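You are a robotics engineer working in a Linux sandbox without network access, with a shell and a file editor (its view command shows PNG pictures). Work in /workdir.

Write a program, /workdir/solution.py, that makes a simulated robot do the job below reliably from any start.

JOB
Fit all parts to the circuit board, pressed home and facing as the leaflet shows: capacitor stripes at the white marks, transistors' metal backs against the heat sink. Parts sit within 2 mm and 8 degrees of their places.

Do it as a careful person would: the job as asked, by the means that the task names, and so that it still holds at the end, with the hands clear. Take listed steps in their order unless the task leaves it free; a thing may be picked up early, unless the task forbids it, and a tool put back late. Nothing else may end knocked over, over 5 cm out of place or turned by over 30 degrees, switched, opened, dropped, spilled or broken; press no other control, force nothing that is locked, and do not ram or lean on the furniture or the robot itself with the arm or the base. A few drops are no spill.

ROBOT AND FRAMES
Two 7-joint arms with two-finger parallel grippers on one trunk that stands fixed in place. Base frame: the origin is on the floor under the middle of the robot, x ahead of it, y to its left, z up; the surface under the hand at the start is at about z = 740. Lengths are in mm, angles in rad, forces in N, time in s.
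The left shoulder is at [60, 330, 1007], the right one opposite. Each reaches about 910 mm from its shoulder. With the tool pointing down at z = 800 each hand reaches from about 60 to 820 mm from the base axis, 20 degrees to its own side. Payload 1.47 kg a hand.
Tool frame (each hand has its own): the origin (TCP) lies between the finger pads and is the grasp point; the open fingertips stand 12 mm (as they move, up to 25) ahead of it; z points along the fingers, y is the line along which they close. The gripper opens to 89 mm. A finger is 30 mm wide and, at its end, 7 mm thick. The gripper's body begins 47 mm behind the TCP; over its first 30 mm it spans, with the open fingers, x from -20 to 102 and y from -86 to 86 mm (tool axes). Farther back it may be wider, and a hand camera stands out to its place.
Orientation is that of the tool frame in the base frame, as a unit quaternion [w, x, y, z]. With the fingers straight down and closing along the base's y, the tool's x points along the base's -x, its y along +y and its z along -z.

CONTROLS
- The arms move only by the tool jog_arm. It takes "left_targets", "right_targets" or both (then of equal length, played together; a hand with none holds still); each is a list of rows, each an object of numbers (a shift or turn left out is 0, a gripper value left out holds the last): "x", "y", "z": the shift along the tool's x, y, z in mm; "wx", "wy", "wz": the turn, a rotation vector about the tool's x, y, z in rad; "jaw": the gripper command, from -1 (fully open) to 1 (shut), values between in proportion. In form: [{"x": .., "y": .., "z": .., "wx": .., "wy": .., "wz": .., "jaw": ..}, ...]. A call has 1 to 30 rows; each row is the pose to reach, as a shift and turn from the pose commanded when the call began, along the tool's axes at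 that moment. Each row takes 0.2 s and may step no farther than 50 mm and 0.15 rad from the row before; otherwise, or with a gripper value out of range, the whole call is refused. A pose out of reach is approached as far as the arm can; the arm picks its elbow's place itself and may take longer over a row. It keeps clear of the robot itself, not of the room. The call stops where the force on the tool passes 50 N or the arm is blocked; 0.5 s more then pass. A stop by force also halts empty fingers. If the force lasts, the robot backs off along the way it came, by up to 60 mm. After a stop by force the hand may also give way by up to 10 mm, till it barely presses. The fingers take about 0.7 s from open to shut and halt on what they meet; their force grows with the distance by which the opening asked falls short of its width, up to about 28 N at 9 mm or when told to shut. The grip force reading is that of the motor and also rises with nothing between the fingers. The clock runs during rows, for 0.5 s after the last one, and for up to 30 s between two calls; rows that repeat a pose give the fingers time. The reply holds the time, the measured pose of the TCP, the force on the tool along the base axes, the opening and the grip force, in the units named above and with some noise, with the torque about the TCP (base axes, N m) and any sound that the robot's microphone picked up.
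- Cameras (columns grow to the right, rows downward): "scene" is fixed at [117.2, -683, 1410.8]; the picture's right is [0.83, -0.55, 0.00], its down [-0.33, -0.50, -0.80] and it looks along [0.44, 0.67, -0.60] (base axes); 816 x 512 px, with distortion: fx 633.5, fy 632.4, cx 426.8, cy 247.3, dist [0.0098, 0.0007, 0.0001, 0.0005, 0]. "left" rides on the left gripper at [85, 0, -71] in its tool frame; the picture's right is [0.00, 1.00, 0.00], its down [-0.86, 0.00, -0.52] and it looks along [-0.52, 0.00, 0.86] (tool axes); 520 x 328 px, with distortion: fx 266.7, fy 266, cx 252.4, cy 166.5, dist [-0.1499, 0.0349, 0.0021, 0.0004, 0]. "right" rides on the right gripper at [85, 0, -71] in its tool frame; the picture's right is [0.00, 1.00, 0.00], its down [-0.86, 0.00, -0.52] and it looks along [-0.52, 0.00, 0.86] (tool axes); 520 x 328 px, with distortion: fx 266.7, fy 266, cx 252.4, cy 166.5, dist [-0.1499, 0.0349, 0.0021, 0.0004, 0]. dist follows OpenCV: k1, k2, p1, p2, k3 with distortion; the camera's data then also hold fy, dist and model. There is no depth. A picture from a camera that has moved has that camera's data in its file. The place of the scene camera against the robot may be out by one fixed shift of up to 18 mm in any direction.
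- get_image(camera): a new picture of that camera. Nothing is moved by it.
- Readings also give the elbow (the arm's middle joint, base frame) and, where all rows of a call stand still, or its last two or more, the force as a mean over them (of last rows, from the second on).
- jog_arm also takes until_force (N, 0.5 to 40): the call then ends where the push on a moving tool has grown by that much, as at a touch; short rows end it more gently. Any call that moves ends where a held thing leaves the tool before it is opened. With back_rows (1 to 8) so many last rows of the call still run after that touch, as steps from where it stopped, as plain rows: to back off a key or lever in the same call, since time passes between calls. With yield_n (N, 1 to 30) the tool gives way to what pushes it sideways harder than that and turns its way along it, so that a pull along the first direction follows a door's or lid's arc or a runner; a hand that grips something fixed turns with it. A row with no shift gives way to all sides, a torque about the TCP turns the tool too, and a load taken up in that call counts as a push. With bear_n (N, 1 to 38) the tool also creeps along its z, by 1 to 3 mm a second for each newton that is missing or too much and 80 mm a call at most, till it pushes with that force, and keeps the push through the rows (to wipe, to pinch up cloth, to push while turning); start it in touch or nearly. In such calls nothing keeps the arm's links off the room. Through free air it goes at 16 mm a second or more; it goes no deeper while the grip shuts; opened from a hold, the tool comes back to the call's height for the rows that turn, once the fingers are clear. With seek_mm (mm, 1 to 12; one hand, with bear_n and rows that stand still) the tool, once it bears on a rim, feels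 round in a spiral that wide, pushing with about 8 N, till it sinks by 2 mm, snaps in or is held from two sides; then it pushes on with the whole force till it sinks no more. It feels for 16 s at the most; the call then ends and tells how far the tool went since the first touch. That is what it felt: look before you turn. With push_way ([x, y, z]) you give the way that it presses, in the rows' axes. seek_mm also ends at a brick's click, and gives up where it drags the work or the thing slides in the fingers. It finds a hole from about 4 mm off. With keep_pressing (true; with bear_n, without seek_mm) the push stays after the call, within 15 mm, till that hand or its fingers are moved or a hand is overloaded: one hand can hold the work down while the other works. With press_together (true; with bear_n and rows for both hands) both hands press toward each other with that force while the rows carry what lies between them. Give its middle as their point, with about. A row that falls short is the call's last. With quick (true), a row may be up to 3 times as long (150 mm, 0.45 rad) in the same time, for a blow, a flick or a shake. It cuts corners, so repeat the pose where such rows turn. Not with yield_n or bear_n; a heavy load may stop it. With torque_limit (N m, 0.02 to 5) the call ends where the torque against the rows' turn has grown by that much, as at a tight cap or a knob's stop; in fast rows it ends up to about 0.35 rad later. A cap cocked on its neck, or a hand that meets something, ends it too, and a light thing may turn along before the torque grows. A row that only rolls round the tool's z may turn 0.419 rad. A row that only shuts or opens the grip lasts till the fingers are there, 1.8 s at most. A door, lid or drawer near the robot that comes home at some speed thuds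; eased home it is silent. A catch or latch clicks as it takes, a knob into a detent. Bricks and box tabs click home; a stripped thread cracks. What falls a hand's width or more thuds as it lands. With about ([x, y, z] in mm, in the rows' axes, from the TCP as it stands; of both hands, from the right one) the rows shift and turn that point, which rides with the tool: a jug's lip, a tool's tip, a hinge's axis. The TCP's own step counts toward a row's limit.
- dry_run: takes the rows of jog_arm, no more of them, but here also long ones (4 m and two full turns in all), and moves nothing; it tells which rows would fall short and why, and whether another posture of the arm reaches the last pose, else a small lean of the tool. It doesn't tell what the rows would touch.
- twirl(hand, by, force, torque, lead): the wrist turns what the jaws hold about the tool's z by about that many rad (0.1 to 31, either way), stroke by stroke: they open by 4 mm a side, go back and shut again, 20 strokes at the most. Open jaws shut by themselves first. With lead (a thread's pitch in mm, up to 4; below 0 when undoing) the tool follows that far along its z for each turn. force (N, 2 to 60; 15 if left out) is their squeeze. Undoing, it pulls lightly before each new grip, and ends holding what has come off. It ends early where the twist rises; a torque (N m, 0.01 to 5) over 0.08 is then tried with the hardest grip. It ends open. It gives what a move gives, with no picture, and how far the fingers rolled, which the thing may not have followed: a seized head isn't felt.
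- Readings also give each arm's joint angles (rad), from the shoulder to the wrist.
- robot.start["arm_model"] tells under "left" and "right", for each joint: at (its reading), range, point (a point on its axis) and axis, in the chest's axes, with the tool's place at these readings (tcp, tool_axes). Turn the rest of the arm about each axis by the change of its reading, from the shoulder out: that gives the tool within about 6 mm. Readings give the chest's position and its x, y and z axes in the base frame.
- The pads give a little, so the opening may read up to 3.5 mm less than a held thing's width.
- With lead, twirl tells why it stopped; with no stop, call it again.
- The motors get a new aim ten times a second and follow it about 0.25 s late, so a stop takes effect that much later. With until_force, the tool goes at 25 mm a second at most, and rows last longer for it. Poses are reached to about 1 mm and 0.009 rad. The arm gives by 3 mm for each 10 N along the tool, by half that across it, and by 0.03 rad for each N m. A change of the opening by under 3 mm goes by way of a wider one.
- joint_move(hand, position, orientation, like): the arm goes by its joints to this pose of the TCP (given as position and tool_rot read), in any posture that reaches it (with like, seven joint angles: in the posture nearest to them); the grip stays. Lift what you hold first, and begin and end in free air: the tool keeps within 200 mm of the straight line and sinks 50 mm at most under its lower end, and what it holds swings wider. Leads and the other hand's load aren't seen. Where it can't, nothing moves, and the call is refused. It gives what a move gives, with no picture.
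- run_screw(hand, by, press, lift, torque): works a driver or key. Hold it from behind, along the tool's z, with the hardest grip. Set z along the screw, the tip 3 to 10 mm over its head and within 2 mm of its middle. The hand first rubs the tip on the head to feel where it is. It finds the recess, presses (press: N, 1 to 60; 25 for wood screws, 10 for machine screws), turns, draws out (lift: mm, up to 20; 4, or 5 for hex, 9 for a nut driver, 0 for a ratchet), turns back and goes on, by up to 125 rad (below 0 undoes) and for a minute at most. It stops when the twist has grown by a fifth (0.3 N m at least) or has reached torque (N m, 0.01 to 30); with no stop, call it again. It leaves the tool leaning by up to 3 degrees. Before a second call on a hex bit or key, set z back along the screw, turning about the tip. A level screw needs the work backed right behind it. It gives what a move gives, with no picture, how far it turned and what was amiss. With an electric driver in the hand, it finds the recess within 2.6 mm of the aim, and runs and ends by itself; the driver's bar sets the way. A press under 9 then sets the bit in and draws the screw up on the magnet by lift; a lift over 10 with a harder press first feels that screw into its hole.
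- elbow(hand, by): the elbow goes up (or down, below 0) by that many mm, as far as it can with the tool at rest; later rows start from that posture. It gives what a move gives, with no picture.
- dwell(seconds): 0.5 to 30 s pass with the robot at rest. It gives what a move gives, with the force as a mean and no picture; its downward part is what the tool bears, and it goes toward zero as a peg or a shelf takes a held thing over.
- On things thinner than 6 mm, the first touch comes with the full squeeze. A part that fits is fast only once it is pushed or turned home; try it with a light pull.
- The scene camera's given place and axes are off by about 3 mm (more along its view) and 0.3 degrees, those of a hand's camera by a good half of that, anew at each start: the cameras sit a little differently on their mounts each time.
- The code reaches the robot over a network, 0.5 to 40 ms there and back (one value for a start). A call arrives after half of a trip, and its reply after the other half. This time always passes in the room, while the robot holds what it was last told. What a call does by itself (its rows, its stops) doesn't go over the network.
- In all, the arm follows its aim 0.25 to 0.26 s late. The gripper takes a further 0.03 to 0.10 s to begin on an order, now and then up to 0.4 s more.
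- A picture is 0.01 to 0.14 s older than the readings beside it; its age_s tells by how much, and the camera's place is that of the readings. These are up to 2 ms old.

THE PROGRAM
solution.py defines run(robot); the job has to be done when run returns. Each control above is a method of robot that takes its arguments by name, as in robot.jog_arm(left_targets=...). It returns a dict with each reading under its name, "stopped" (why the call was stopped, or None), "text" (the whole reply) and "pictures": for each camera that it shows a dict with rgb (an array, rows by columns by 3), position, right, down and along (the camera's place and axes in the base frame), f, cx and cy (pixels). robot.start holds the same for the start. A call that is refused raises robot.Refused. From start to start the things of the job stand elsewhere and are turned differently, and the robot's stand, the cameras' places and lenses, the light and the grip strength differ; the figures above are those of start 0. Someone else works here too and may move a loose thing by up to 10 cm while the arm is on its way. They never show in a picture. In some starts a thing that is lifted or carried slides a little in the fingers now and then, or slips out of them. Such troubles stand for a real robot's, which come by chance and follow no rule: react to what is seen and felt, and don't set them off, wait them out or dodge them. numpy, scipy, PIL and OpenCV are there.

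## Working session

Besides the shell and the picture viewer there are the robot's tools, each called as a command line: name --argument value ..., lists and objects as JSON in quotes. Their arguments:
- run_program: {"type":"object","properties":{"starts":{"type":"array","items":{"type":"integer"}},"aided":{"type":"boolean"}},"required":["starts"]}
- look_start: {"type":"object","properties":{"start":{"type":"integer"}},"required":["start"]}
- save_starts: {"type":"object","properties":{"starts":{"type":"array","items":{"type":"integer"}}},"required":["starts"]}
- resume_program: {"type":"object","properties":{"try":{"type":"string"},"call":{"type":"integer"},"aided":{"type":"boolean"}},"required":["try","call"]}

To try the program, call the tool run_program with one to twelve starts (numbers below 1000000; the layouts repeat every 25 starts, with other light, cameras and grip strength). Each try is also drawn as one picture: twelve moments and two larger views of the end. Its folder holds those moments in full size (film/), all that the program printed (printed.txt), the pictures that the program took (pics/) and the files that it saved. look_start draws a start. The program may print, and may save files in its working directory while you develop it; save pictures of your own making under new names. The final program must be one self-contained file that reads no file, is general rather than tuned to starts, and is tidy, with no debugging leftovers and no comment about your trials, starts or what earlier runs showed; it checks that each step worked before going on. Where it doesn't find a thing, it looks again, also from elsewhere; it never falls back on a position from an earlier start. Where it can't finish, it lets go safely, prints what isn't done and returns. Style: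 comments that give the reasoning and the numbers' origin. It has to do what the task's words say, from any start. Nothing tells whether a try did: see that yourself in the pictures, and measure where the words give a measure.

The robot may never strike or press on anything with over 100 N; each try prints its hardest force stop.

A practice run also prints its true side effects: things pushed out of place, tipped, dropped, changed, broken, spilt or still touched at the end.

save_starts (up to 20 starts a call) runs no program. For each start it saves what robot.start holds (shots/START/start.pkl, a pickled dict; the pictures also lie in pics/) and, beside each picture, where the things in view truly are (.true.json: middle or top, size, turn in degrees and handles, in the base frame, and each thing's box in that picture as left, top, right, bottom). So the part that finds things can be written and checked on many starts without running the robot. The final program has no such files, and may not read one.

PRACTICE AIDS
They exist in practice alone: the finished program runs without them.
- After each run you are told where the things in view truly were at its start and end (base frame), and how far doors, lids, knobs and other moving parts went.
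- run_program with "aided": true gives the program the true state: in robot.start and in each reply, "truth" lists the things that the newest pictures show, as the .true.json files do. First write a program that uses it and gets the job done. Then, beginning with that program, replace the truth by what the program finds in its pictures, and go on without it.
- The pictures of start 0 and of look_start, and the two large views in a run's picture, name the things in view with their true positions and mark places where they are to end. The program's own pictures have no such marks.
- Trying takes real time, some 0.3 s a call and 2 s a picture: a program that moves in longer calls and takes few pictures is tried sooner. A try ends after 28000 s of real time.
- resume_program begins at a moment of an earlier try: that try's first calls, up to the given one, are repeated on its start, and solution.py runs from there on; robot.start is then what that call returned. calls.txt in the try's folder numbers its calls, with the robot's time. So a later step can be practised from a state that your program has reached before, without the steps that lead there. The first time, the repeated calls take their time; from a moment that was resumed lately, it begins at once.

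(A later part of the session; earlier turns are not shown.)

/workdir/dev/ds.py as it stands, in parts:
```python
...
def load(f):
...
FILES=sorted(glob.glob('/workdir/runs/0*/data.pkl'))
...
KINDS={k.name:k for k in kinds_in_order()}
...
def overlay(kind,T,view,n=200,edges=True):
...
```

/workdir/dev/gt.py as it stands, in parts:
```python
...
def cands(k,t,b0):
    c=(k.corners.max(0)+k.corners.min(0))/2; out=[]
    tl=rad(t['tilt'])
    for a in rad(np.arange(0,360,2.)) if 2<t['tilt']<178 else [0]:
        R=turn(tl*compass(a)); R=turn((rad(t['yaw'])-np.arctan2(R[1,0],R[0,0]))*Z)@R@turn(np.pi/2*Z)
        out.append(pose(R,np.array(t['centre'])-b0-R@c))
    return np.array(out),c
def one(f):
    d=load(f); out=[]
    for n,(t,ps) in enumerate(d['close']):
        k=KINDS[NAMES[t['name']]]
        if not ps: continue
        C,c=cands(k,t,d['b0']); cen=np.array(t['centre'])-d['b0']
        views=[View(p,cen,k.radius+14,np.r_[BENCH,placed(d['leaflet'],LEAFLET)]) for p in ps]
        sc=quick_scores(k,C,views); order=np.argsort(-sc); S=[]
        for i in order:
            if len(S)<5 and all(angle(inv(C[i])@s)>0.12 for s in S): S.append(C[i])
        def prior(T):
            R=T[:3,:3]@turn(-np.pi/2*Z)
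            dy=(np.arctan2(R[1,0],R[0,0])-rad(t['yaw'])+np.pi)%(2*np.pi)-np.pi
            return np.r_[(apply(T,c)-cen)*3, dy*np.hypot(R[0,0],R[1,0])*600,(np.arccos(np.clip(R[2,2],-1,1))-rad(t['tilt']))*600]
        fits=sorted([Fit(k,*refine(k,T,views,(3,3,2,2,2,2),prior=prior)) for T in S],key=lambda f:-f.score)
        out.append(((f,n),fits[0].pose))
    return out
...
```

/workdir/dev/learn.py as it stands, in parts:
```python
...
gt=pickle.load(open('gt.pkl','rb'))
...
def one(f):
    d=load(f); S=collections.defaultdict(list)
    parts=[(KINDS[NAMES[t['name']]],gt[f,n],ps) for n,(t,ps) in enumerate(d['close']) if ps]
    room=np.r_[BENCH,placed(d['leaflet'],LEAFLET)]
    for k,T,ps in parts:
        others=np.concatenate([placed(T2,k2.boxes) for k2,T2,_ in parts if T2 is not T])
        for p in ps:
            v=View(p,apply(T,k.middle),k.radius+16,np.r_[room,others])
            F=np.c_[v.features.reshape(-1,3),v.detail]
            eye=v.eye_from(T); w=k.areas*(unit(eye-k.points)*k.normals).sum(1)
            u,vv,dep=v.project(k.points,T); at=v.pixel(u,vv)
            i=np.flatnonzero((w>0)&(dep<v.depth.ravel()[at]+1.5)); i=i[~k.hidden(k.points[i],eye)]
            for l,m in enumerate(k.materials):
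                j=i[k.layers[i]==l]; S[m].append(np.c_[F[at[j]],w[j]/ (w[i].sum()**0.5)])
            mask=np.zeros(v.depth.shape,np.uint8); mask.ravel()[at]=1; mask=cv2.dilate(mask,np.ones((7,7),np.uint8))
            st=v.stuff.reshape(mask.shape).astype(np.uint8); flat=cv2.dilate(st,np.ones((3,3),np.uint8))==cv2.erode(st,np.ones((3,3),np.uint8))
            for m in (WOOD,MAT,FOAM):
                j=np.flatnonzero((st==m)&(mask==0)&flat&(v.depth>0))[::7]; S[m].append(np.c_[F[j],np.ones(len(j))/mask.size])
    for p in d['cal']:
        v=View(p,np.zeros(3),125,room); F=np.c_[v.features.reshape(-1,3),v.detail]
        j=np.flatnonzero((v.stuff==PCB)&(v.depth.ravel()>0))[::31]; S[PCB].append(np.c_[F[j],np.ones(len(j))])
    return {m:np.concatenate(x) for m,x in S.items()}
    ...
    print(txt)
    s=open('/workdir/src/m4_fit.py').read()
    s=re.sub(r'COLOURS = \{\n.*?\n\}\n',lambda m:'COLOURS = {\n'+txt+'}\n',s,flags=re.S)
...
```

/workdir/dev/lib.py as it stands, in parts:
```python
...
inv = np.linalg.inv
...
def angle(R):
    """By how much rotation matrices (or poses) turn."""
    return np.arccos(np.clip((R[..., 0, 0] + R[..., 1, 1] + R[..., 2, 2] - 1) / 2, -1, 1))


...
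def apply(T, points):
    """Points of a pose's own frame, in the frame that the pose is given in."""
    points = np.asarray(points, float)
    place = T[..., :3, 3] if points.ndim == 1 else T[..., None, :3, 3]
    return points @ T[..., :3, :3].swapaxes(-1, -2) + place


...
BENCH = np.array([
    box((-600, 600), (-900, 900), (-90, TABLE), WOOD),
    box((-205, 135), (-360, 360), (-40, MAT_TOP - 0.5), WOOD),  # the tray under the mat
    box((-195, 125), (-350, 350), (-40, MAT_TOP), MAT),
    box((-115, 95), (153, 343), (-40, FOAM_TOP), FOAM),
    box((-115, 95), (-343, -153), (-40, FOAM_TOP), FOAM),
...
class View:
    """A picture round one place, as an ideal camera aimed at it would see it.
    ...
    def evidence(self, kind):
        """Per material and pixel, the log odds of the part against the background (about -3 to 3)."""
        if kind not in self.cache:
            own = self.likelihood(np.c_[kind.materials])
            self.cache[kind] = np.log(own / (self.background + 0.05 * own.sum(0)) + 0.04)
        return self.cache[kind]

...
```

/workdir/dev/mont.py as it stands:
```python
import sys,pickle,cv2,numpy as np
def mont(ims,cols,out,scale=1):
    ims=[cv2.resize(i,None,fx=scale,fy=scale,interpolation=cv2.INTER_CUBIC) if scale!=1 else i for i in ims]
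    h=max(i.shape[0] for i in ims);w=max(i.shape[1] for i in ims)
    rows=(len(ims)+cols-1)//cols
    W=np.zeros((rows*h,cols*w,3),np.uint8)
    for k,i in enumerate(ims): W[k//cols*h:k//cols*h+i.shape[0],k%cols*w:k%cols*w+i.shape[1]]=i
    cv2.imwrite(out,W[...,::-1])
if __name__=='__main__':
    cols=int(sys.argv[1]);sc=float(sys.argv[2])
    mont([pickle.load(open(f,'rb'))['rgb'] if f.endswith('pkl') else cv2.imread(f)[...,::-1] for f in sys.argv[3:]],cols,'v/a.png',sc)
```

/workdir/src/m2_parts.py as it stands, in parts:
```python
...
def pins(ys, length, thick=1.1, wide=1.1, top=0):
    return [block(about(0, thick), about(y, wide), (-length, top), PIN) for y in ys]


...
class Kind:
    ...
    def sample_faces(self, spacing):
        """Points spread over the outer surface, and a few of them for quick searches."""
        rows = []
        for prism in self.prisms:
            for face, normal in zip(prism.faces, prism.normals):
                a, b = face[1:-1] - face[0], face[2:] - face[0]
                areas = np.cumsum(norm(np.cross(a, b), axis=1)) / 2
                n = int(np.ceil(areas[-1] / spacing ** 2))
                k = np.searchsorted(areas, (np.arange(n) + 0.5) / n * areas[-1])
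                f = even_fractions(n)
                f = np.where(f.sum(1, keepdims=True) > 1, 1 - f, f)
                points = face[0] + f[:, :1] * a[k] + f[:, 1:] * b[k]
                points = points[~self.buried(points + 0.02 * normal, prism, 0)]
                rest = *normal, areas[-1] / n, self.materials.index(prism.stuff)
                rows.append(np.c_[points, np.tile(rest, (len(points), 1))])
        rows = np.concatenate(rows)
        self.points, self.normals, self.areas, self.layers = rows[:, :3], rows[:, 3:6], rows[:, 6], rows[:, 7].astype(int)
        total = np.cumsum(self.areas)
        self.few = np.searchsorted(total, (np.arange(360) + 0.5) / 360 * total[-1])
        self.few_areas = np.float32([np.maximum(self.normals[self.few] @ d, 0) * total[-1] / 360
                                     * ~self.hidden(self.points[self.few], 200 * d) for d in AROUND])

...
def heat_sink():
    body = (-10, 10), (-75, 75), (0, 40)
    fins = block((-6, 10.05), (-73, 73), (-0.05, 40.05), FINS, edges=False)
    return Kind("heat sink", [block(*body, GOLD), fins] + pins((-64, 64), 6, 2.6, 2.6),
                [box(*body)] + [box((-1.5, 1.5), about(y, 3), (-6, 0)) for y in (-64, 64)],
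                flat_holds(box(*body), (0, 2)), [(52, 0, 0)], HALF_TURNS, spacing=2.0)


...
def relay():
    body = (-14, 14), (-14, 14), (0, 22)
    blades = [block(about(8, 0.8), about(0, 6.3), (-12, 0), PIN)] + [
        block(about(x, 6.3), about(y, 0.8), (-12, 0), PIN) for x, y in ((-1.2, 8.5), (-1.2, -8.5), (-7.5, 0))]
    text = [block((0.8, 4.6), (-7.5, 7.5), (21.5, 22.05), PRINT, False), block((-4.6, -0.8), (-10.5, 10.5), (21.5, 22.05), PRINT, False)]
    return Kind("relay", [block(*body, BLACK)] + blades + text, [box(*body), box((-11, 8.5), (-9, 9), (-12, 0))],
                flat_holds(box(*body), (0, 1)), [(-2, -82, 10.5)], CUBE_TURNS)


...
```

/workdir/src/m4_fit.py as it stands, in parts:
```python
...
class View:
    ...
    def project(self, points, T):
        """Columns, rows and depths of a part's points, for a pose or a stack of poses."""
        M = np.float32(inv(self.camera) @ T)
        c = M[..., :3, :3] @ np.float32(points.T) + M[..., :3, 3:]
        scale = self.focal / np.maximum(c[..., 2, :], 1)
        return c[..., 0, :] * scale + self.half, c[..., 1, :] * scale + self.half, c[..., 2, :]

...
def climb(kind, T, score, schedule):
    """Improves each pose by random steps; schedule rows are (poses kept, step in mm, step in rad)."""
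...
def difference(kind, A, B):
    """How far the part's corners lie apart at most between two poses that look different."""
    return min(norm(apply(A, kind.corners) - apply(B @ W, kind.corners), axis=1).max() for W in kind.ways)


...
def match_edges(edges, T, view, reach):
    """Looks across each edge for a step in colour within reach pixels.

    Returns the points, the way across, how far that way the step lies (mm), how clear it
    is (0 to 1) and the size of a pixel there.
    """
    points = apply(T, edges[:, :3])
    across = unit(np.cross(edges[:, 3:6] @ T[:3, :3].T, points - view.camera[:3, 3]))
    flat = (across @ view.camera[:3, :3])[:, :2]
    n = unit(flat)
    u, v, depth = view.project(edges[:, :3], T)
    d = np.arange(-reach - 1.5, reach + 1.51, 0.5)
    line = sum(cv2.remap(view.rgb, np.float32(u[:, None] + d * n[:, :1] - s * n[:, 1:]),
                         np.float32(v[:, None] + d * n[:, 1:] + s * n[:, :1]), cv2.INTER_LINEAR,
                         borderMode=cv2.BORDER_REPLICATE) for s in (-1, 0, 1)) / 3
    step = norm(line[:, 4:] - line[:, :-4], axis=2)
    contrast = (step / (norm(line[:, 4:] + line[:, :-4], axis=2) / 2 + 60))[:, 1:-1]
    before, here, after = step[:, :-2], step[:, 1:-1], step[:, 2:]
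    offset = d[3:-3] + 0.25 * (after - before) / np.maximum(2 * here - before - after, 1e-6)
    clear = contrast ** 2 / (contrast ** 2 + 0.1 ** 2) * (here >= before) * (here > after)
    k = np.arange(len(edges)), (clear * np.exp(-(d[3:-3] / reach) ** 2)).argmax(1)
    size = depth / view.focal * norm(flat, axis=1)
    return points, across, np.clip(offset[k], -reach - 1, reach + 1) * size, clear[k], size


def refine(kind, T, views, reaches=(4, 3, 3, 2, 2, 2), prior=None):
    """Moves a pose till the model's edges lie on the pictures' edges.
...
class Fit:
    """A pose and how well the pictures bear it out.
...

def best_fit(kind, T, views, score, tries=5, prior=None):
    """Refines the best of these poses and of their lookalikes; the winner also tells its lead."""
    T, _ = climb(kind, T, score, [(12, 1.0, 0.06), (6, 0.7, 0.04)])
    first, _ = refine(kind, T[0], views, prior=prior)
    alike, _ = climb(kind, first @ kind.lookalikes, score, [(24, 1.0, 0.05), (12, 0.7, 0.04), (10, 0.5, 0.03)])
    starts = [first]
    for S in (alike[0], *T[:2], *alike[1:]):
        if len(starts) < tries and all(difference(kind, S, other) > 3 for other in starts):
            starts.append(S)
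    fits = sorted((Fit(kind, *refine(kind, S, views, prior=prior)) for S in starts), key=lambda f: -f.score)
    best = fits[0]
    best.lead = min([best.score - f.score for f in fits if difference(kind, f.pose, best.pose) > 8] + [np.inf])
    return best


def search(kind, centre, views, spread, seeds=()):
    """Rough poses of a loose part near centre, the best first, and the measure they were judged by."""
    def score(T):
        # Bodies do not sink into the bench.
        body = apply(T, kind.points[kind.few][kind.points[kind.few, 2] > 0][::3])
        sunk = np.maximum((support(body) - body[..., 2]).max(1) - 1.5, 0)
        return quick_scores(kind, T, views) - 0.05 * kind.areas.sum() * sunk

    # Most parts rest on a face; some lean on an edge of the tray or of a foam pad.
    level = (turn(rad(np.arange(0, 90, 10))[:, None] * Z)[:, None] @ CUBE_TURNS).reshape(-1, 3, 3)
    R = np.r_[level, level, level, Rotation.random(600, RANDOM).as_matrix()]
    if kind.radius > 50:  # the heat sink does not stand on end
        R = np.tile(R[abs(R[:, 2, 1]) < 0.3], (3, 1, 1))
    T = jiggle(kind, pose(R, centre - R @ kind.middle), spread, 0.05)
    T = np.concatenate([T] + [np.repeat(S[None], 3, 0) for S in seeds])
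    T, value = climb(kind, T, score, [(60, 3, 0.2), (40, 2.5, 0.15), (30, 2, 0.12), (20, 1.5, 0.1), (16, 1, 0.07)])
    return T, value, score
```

View /workdir/v/a.png

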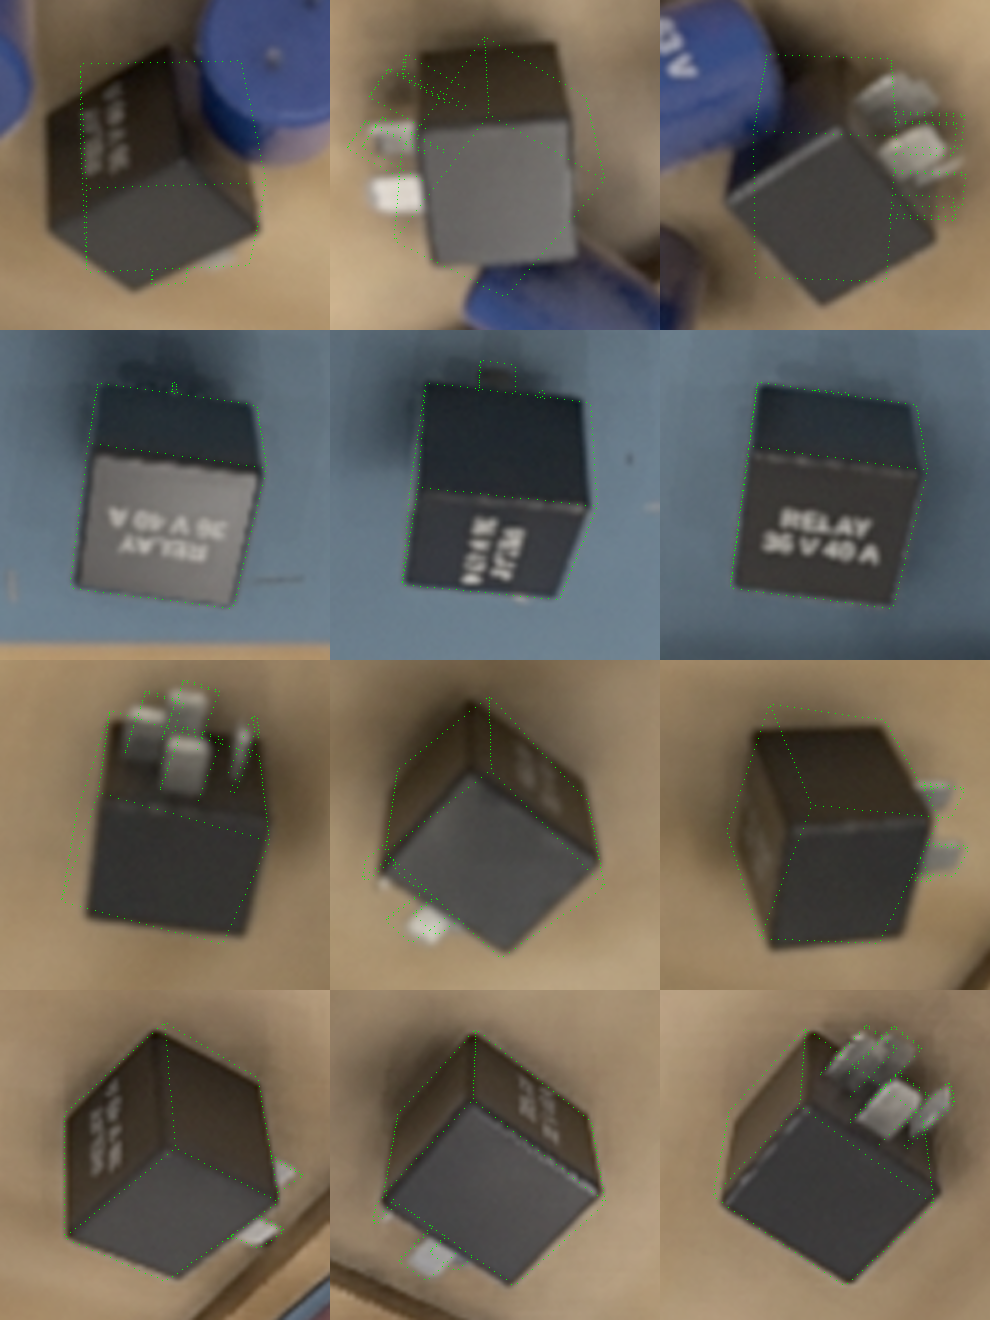

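```bash
cd /workdir; export OMP_NUM_THREADS=1 OPENBLAS_NUM_THREADS=1; python3 - <<'E'
s=open('src/m2_parts.py').read()
s=s.replace("body = (-14, 14), (-14, 14), (0, 22)","body = (-13.7, 13.7), (-13.7, 13.7), (0, 24.5)").replace("(-12, 0), PIN)","(-9.5, 0), PIN)").replace("(21.5, 22.05)","(24, 24.55)").replace("(-9, 9), (-12, 0))","(-9, 9), (-9.5, 0))")
s=s.replace('''        total = np.cumsum(self.areas)
        self.few = np.searchsorted(total, (np.arange(360) + 0.5) / 360 * total[-1])
        self.few_areas = np.float32([np.maximum(self.normals[self.few] @ d, 0) * total[-1] / 360
''','''        # Pins and marks tell which way a part faces, so they get more than their share of the few.
        density = np.bincount(self.layers, self.areas)[self.layers] ** -0.5
        total = np.cumsum(self.areas * density)
        self.few = np.searchsorted(total, (np.arange(400) + 0.5) / 400 * total[-1])
        self.few_areas = np.float32([np.maximum(self.normals[self.few] @ d, 0) * total[-1] / 400 / density[self.few]
''')
open('src/m2_parts.py','w').write(s)
s=open('src/m4_fit.py').read()
a=s.index("def best_fit("); b=s.index("def search(")
s=s[:a]+'''def best_fit(kind, T, views, score, prior=None):
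    """Refines the best of these poses, then the best one's lookalikes; the winner tells its lead."""
    fits = []

    def consider(poses, count):
        starts = []
        for S in poses:
            if len(starts) < count and all(difference(kind, S, other) > 3 for other in starts + [f.pose for f in fits]):
                starts.append(S)
        fits.extend(Fit(kind, *refine(kind, S, views, prior=prior)) for S in starts)
        return max(fits, key=lambda f: f.score)

    best = consider(climb(kind, T, score, [(12, 1.0, 0.06), (8, 0.7, 0.04)])[0], 4)
    best = consider(climb(kind, best.pose @ kind.lookalikes, score, [(24, 1.0, 0.05), (12, 0.7, 0.04)])[0], 3)
    # Turned about where it is, the body scores the same, so that pins and marks alone decide.
    alike = best.pose @ kind.lookalikes
    fits += [Fit(kind, S, best.views) for S in alike[np.argsort(-score(alike))[:5]]]
    best = max(fits, key=lambda f: f.score)
    best = Fit(kind, *refine(kind, best.pose, views, prior=prior))
    best.lead = min([best.score - f.score for f in fits if difference(kind, f.pose, best.pose) > 8] + [np.inf])
    return best


'''+s[b:]
open('src/m4_fit.py','w').write(s)
s=open('dev/gt.py').read()
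s=s.replace("        C,c=cands(k,t,d['b0']);","        C,c=cands(k,t,d['b0'])\n        if k.name=='relay' and t['tilt']>80: C=np.concatenate([cands(k,dict(t,yaw=y),d['b0'])[0][::45] for y in range(0,360,5)])\n       ")
s=s.replace("dy*np.hypot(R[0,0],R[1,0])*600","dy*(np.hypot(R[0,0],R[1,0])>.3)*600")
open('dev/gt.py','w').write(s)
E
python3 dev/build.py x_collect.py; cd dev; python3 gt.py; python3 learn.py >/dev/null; python3 build.py x_collect.py; time python3 t_fit.py; python3 -c "
from ds import *
print({t['name'] for f in FILES for t in pickle.load(open(f,'rb'))['truth']})"
```

```text
transistor   22/22 dp [-0.01  0.04  0.37] ±[0.29 0.16 0.3 ] da ±[1.12 1.01 2.44] colour [0.8  1.44] outl [0.39 0.49] lead [ 86. 126. 128.] t 0.7
heat sink    8/11 dp [ 0.26 -0.09 -0.28] ±[0.41 0.18 0.61] da ±[0.7  2.19 0.92] colour [1.99 2.37] outl [0.3  0.45] lead [-76. 110. 124.] t 1.0
      009_start18 3 [-1. -0. -2.] [180.  -1.   0.] 180 2.33 0.47 125
      009_start2 1 [ 0. -0. -0.] [-180.   -1.    1.] 94 2.56 0.36 21
      009_start3 2 [-3.  1. -2.] [-1. -1. -1.] 90 2.31 0.42 119
capacitor    29/33 dp [0.25 0.   0.  ] ±[0.43 0.37 0.46] da ±[1.43 1.23 2.29] colour [1.76 2.1 ] outl [0.36 0.47] lead [19. 34. 47.] t 0.8
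      009_start0 8 [-0.  0. -2.] [  1.   1. -10.] 90 2.58 0.46 -8
      009_start11 11 [-0. -0.  0.] [-1. -0. 13.] 121 2.36 0.37 33
      009_start4 10 [ 0.  0. -0.] [ 1.  1. -8.] 90 2.37 0.46 43
      009_start8 12 [0. 0. 0.] [ -0.   1. -18.] 90 2.45 0.52 99
relay        11/11 dp [ 0.03  0.04 -0.03] ±[0.13 0.09 0.13] da ±[0.94 0.86 0.6 ] colour [1.31 1.68] outl [0.45 0.53] lead [30. 46. 53.] t 0.7
choke        11/11 dp [-0.07 -0.07  0.05] ±[0.52 0.4  0.47] da ±[1.58 1.68 1.48] colour [2.03 2.12] outl [0.37 0.49] lead [266. 360. 394.] t 0.8
terminal     22/22 dp [-0.04 -0.01  0.09] ±[0.12 0.08 0.08] da ±[0.54 0.6  0.37] colour [2.29 2.46] outl [0.46 0.57] lead [110. 140. 153.] t 0.7
yellow fuse  11/11 dp [ 0.01 -0.01 -0.02] ±[0.07 0.06 0.04] da ±[0.43 0.8  0.33] colour [1.92 2.44] outl [0.45 0.59] lead [558. 617. 636.] t 0.6
orange fuse  11/11 dp [-0.03 -0.01  0.05] ±[0.1  0.04 0.06] da ±[0.28 1.17 0.32] colour [1.95 2.47] outl [0.43 0.53] lead [374. 483. 600.] t 0.6
logic card   11/11 dp [-0.07 -0.04  0.38] ±[0.28 0.11 0.44] da ±[0.27 0.89 0.27] colour [2.08 2.23] outl [0.42 0.48] lead [293. 386. 389.] t 0.7
{'screw terminal', 'logic card', 'controller job board', 'orange blade fuse', 'circuit board fixture', 'heat sink', 'relay', 'power transistor', 'capacitor', 'yellow blade fuse', 'controller leaflet', 'choke coil'}
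real	0m59.688s
user	1m46.028s
sys	0m0.680s
```

```bash
cd /workdir/dev; export OMP_NUM_THREADS=1 OPENBLAS_NUM_THREADS=1; cat > t6.py <<'E'
from ds import *
gt=pickle.load(open('gt.pkl','rb')); res=pickle.load(open('fits.pkl','rb'))
ims=[]
for st in ('18','2','3'):
    f=[f for f in FILES if f'start{st}/' in f][0]; d=load(f)
    x=[x for x in res if x[0]==f and x[2]=='heat sink'][0]; k=KINDS[x[2]]; t,ps=d['close'][x[1]]
    T=x[3]; c=apply(T,k.middle)
    for p in ps[:2]:
        ims.append(overlay(k,T,View(p,c,k.radius+3,BENCH,zoom=3),330))
        v=View(p,c,k.radius+3,BENCH); e=v.evidence(k); n=2*v.half+1
        im=np.clip((e.reshape(-1,n,n).transpose(1,2,0)+3)*42,0,255).astype(np.uint8); ims.append(cv2.resize(im,(330,330),interpolation=cv2.INTER_NEAREST))
    views=[View(p,c,k.radius+14,BENCH) for p in ps]
    for S in (T,gt[f,x[1]],*(gt[f,x[1]]@k.lookalikes[1:])):
        F=Fit(k,S,views); print(st,round(F.score),round(F.colour,2),round(F.outline,2))
mont(ims,4,'/workdir/v/a.png')
E
python3 t6.py
```

```text
18 11051 2.31 0.47
18 10593 2.22 0.34
18 10567 2.22 0.34
18 4595 0.96 0.34
18 4604 0.95 0.34
2 13394 2.54 0.36
2 13339 2.53 0.36
2 13379 2.55 0.35
2 -1167 -0.24 0.35
2 -837 -0.18 0.36
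3 13491 2.3 0.42
3 13089 2.24 0.39
3 12990 2.22 0.39
3 -3329 -0.62 0.39
3 -3361 -0.63 0.39
```

View /workdir/v/a.png

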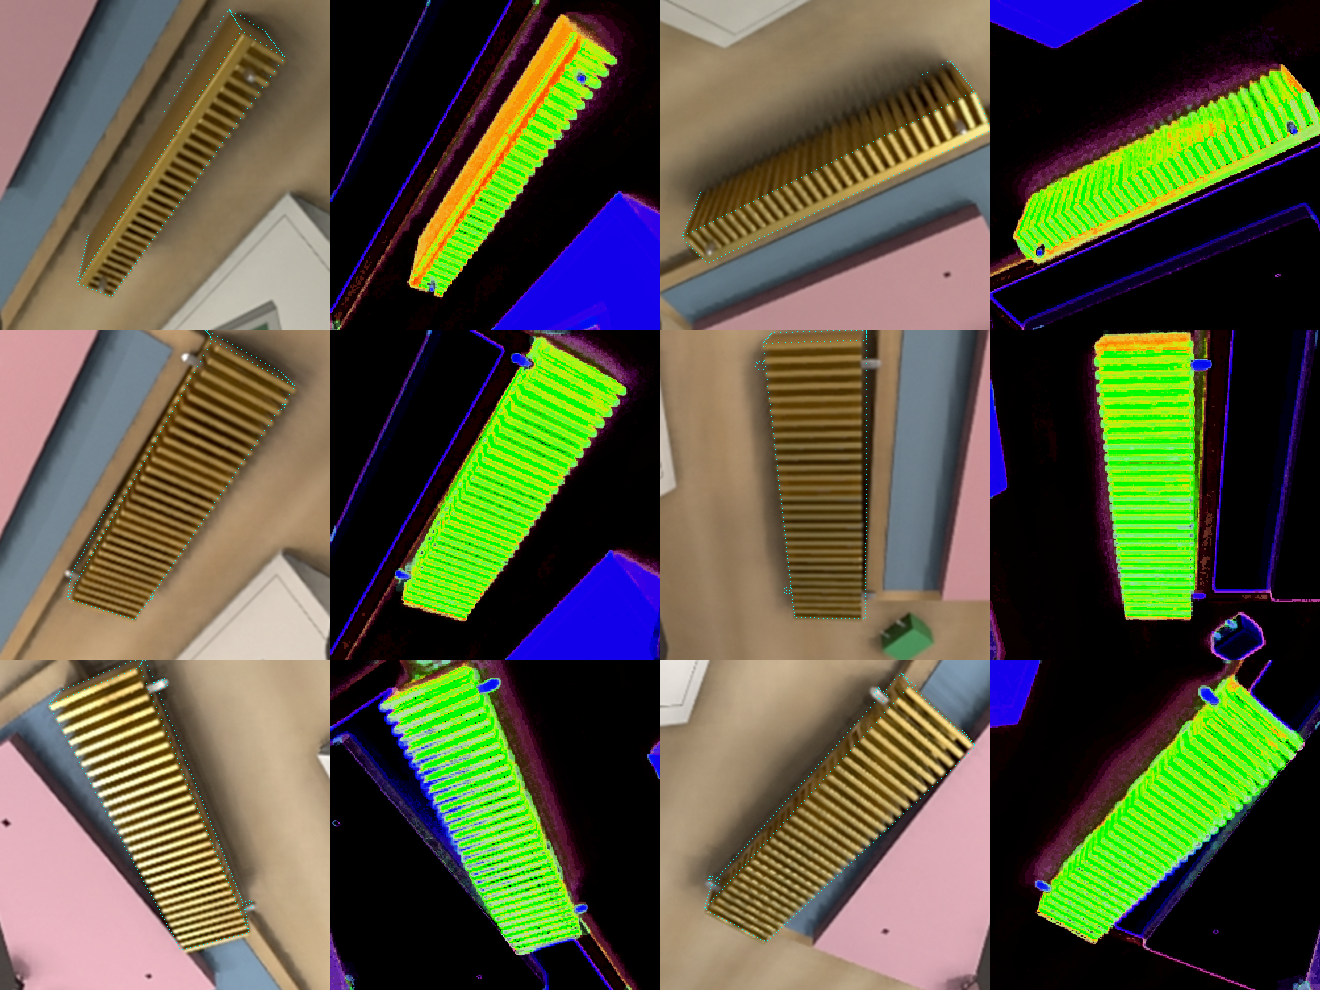

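```bash
cd /workdir; export OMP_NUM_THREADS=1 OPENBLAS_NUM_THREADS=1; python3 - <<'E'
s=open('src/m2_parts.py').read()
s=s.replace('''        # Pins and marks tell which way a part faces, so they get more than their share of the few.
        density = np.bincount(self.layers, self.areas)[self.layers] ** -0.5
''','''        # Pins and marks tell which way a part faces, so they get more than their share of weight and points.
        self.areas *= np.clip((np.bincount(self.layers, self.areas) / self.areas.sum()) ** -0.5 / 2.5, 1, 5)[self.layers]
        density = np.bincount(self.layers, self.areas)[self.layers] ** -0.5
''')
s=s.replace("pins((-64, 64), 6, 2.6, 2.6)","pins((-64, 64), 6.3, 2.8, 2.8)")
open('src/m2_parts.py','w').write(s)
s=open('src/m4_fit.py').read()
s=s.replace('''    u, v, depth = view.project(edges[:, :3], T)
    d = np.arange(-reach - 1.5, reach + 1.51, 0.5)
    line = sum(cv2.remap(view.rgb, np.float32(u[:, None] + d * n[:, :1] - s * n[:, 1:]),
                         np.float32(v[:, None] + d * n[:, 1:] + s * n[:, :1]), cv2.INTER_LINEAR,
                         borderMode=cv2.BORDER_REPLICATE) for s in (-1, 0, 1)) / 3
''','''    d, line = np.arange(-reach - 1.5, reach + 1.51, 0.5), 0
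    for along in (-0.68, 0.68, 0):  # on the heat sink these lie a third of a fin apart, which evens the fins out
        u, v, depth = view.project(edges[:, :3] + along * edges[:, 3:6] * edges[:, 12:], T)
        line += cv2.remap(view.rgb, np.float32(u[:, None] + d * n[:, :1]), np.float32(v[:, None] + d * n[:, 1:]),
                          cv2.INTER_LINEAR, borderMode=cv2.BORDER_REPLICATE) / 3
''')
open('src/m4_fit.py','w').write(s)
s=open('dev/learn.py').read()
s=s.replace("S[m].append(np.c_[F[j],np.ones(len(j))/mask.size])","S[m].append(np.c_[F[j],(0.03+np.exp(-near.ravel()[j]/5))/mask.size])")
s=s.replace("            for m in (WOOD,MAT,FOAM):","            near=cv2.distanceTransform(1-mask,cv2.DIST_L2,3)\n            for m in (WOOD,MAT,FOAM):").replace("np.ones((7,7),np.uint8))\n","np.ones((5,5),np.uint8))\n")
open('dev/learn.py','w').write(s)
E
python3 dev/build.py x_collect.py; cd dev; python3 gt.py; python3 learn.py | grep -E "WOOD:|MAT:|FOAM:|PIN:"; python3 build.py x_collect.py; time python3 t_fit.py
```

```text
    WOOD: (4, "91 463 19 -30 27 5, 5 383 20 -29 31 6, 3 390 27 -42 39 6"),
    MAT: (4, "95 462 -20 13 24 4, 4 386 -19 13 25 6, 1 422 9 6 52 11"),
    FOAM: (4, "93 493 35 5 23 4, 6 415 34 5 24 6, 1 418 6 9 37 10"),
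    PIN: (49, "42 491 0 -2 43 7, 32 469 8 -11 27 7, 26 429 2 -11 36 25"),
transistor   22/22 dp [-0.07  0.01  0.47] ±[0.16 0.11 0.25] da ±[1.08 0.85 1.44] colour [0.52 1.15] outl [0.4  0.49] lead [119. 135. 141.] t 0.7
heat sink    9/11 dp [ 0.5  -0.2  -0.19] ±[0.74 0.26 0.35] da ±[0.39 2.24 0.36] colour [1.99 2.35] outl [0.3  0.43] lead [195. 308. 324.] t 1.1
      009_start18 3 [-1. -0. -1.] [180.  -1.  -0.] 180 2.31 0.47 89
      009_start3 2 [-2.  0. -2.] [-0. -5. -0.] 90 2.29 0.50 491
capacitor    31/33 dp [ 0.25 -0.02  0.06] ±[0.4  0.32 0.39] da ±[1.41 1.23 2.44] colour [1.75 2.1 ] outl [0.36 0.46] lead [65. 93. 96.] t 0.8
      009_start0 8 [-0.  0. -2.] [ 1.  0. 10.] 90 2.61 0.45 14
      009_start2 11 [-0.  2.  1.] [ 3.  8. -6.] 180 1.63 0.29 72
relay        11/11 dp [ 0.01  0.04 -0.02] ±[0.14 0.1  0.13] da ±[1.01 1.11 0.61] colour [0.92 1.4 ] outl [0.46 0.53] lead [67. 79. 86.] t 0.8
choke        11/11 dp [-0.04 -0.1   0.14] ±[0.48 0.32 0.29] da ±[1.53 1.27 1.65] colour [1.88 2.04] outl [0.38 0.49] lead [312. 339. 440.] t 0.8
terminal     22/22 dp [-0.04 -0.01  0.09] ±[0.13 0.09 0.09] da ±[0.55 0.61 0.37] colour [2.12 2.3 ] outl [0.46 0.57] lead [136. 237. 272.] t 0.8
yellow fuse  11/11 dp [ 0.01 -0.   -0.02] ±[0.06 0.07 0.04] da ±[0.43 0.8  0.24] colour [2.03 2.45] outl [0.45 0.59] lead [431. 584. 630.] t 0.7
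orange fuse  11/11 dp [-0.03 -0.    0.05] ±[0.1  0.04 0.06] da ±[0.29 1.15 0.24] colour [1.98 2.48] outl [0.43 0.53] lead [410. 601. 642.] t 0.6
logic card   11/11 dp [-0.08 -0.05  0.12] ±[0.17 0.09 0.42] da ±[0.56 0.85 0.25] colour [2.06 2.19] outl [0.38 0.48] lead [293. 379. 384.] t 0.9
real	1m3.370s
user	1m54.666s
sys	0m1.141s
```

```bash
cd /workdir/dev; export OMP_NUM_THREADS=1 OPENBLAS_NUM_THREADS=1; cat > t7.py <<'E'
from ds import *
gt=pickle.load(open('gt.pkl','rb')); res=pickle.load(open('fits.pkl','rb'))
ims=[]
for st in ('18','3','9'):
    f=[f for f in FILES if f'start{st}/' in f][0]; d=load(f)
    x=[x for x in res if x[0]==f and x[2]=='heat sink'][0]; k=KINDS[x[2]]; t,ps=d['close'][x[1]]
    T=min(x[3]@k.lookalikes,key=lambda S:angle(inv(S)@gt[f,x[1]]))
    for y in (-62,62):
      for p in ps[:3]:
        ims.append(overlay(k,T,View(p,apply(T,(0,y,15)),30,BENCH,zoom=4),220))
mont(ims,6,'/workdir/v/a.png')
E
python3 t7.py
```

```text
(no output)
```

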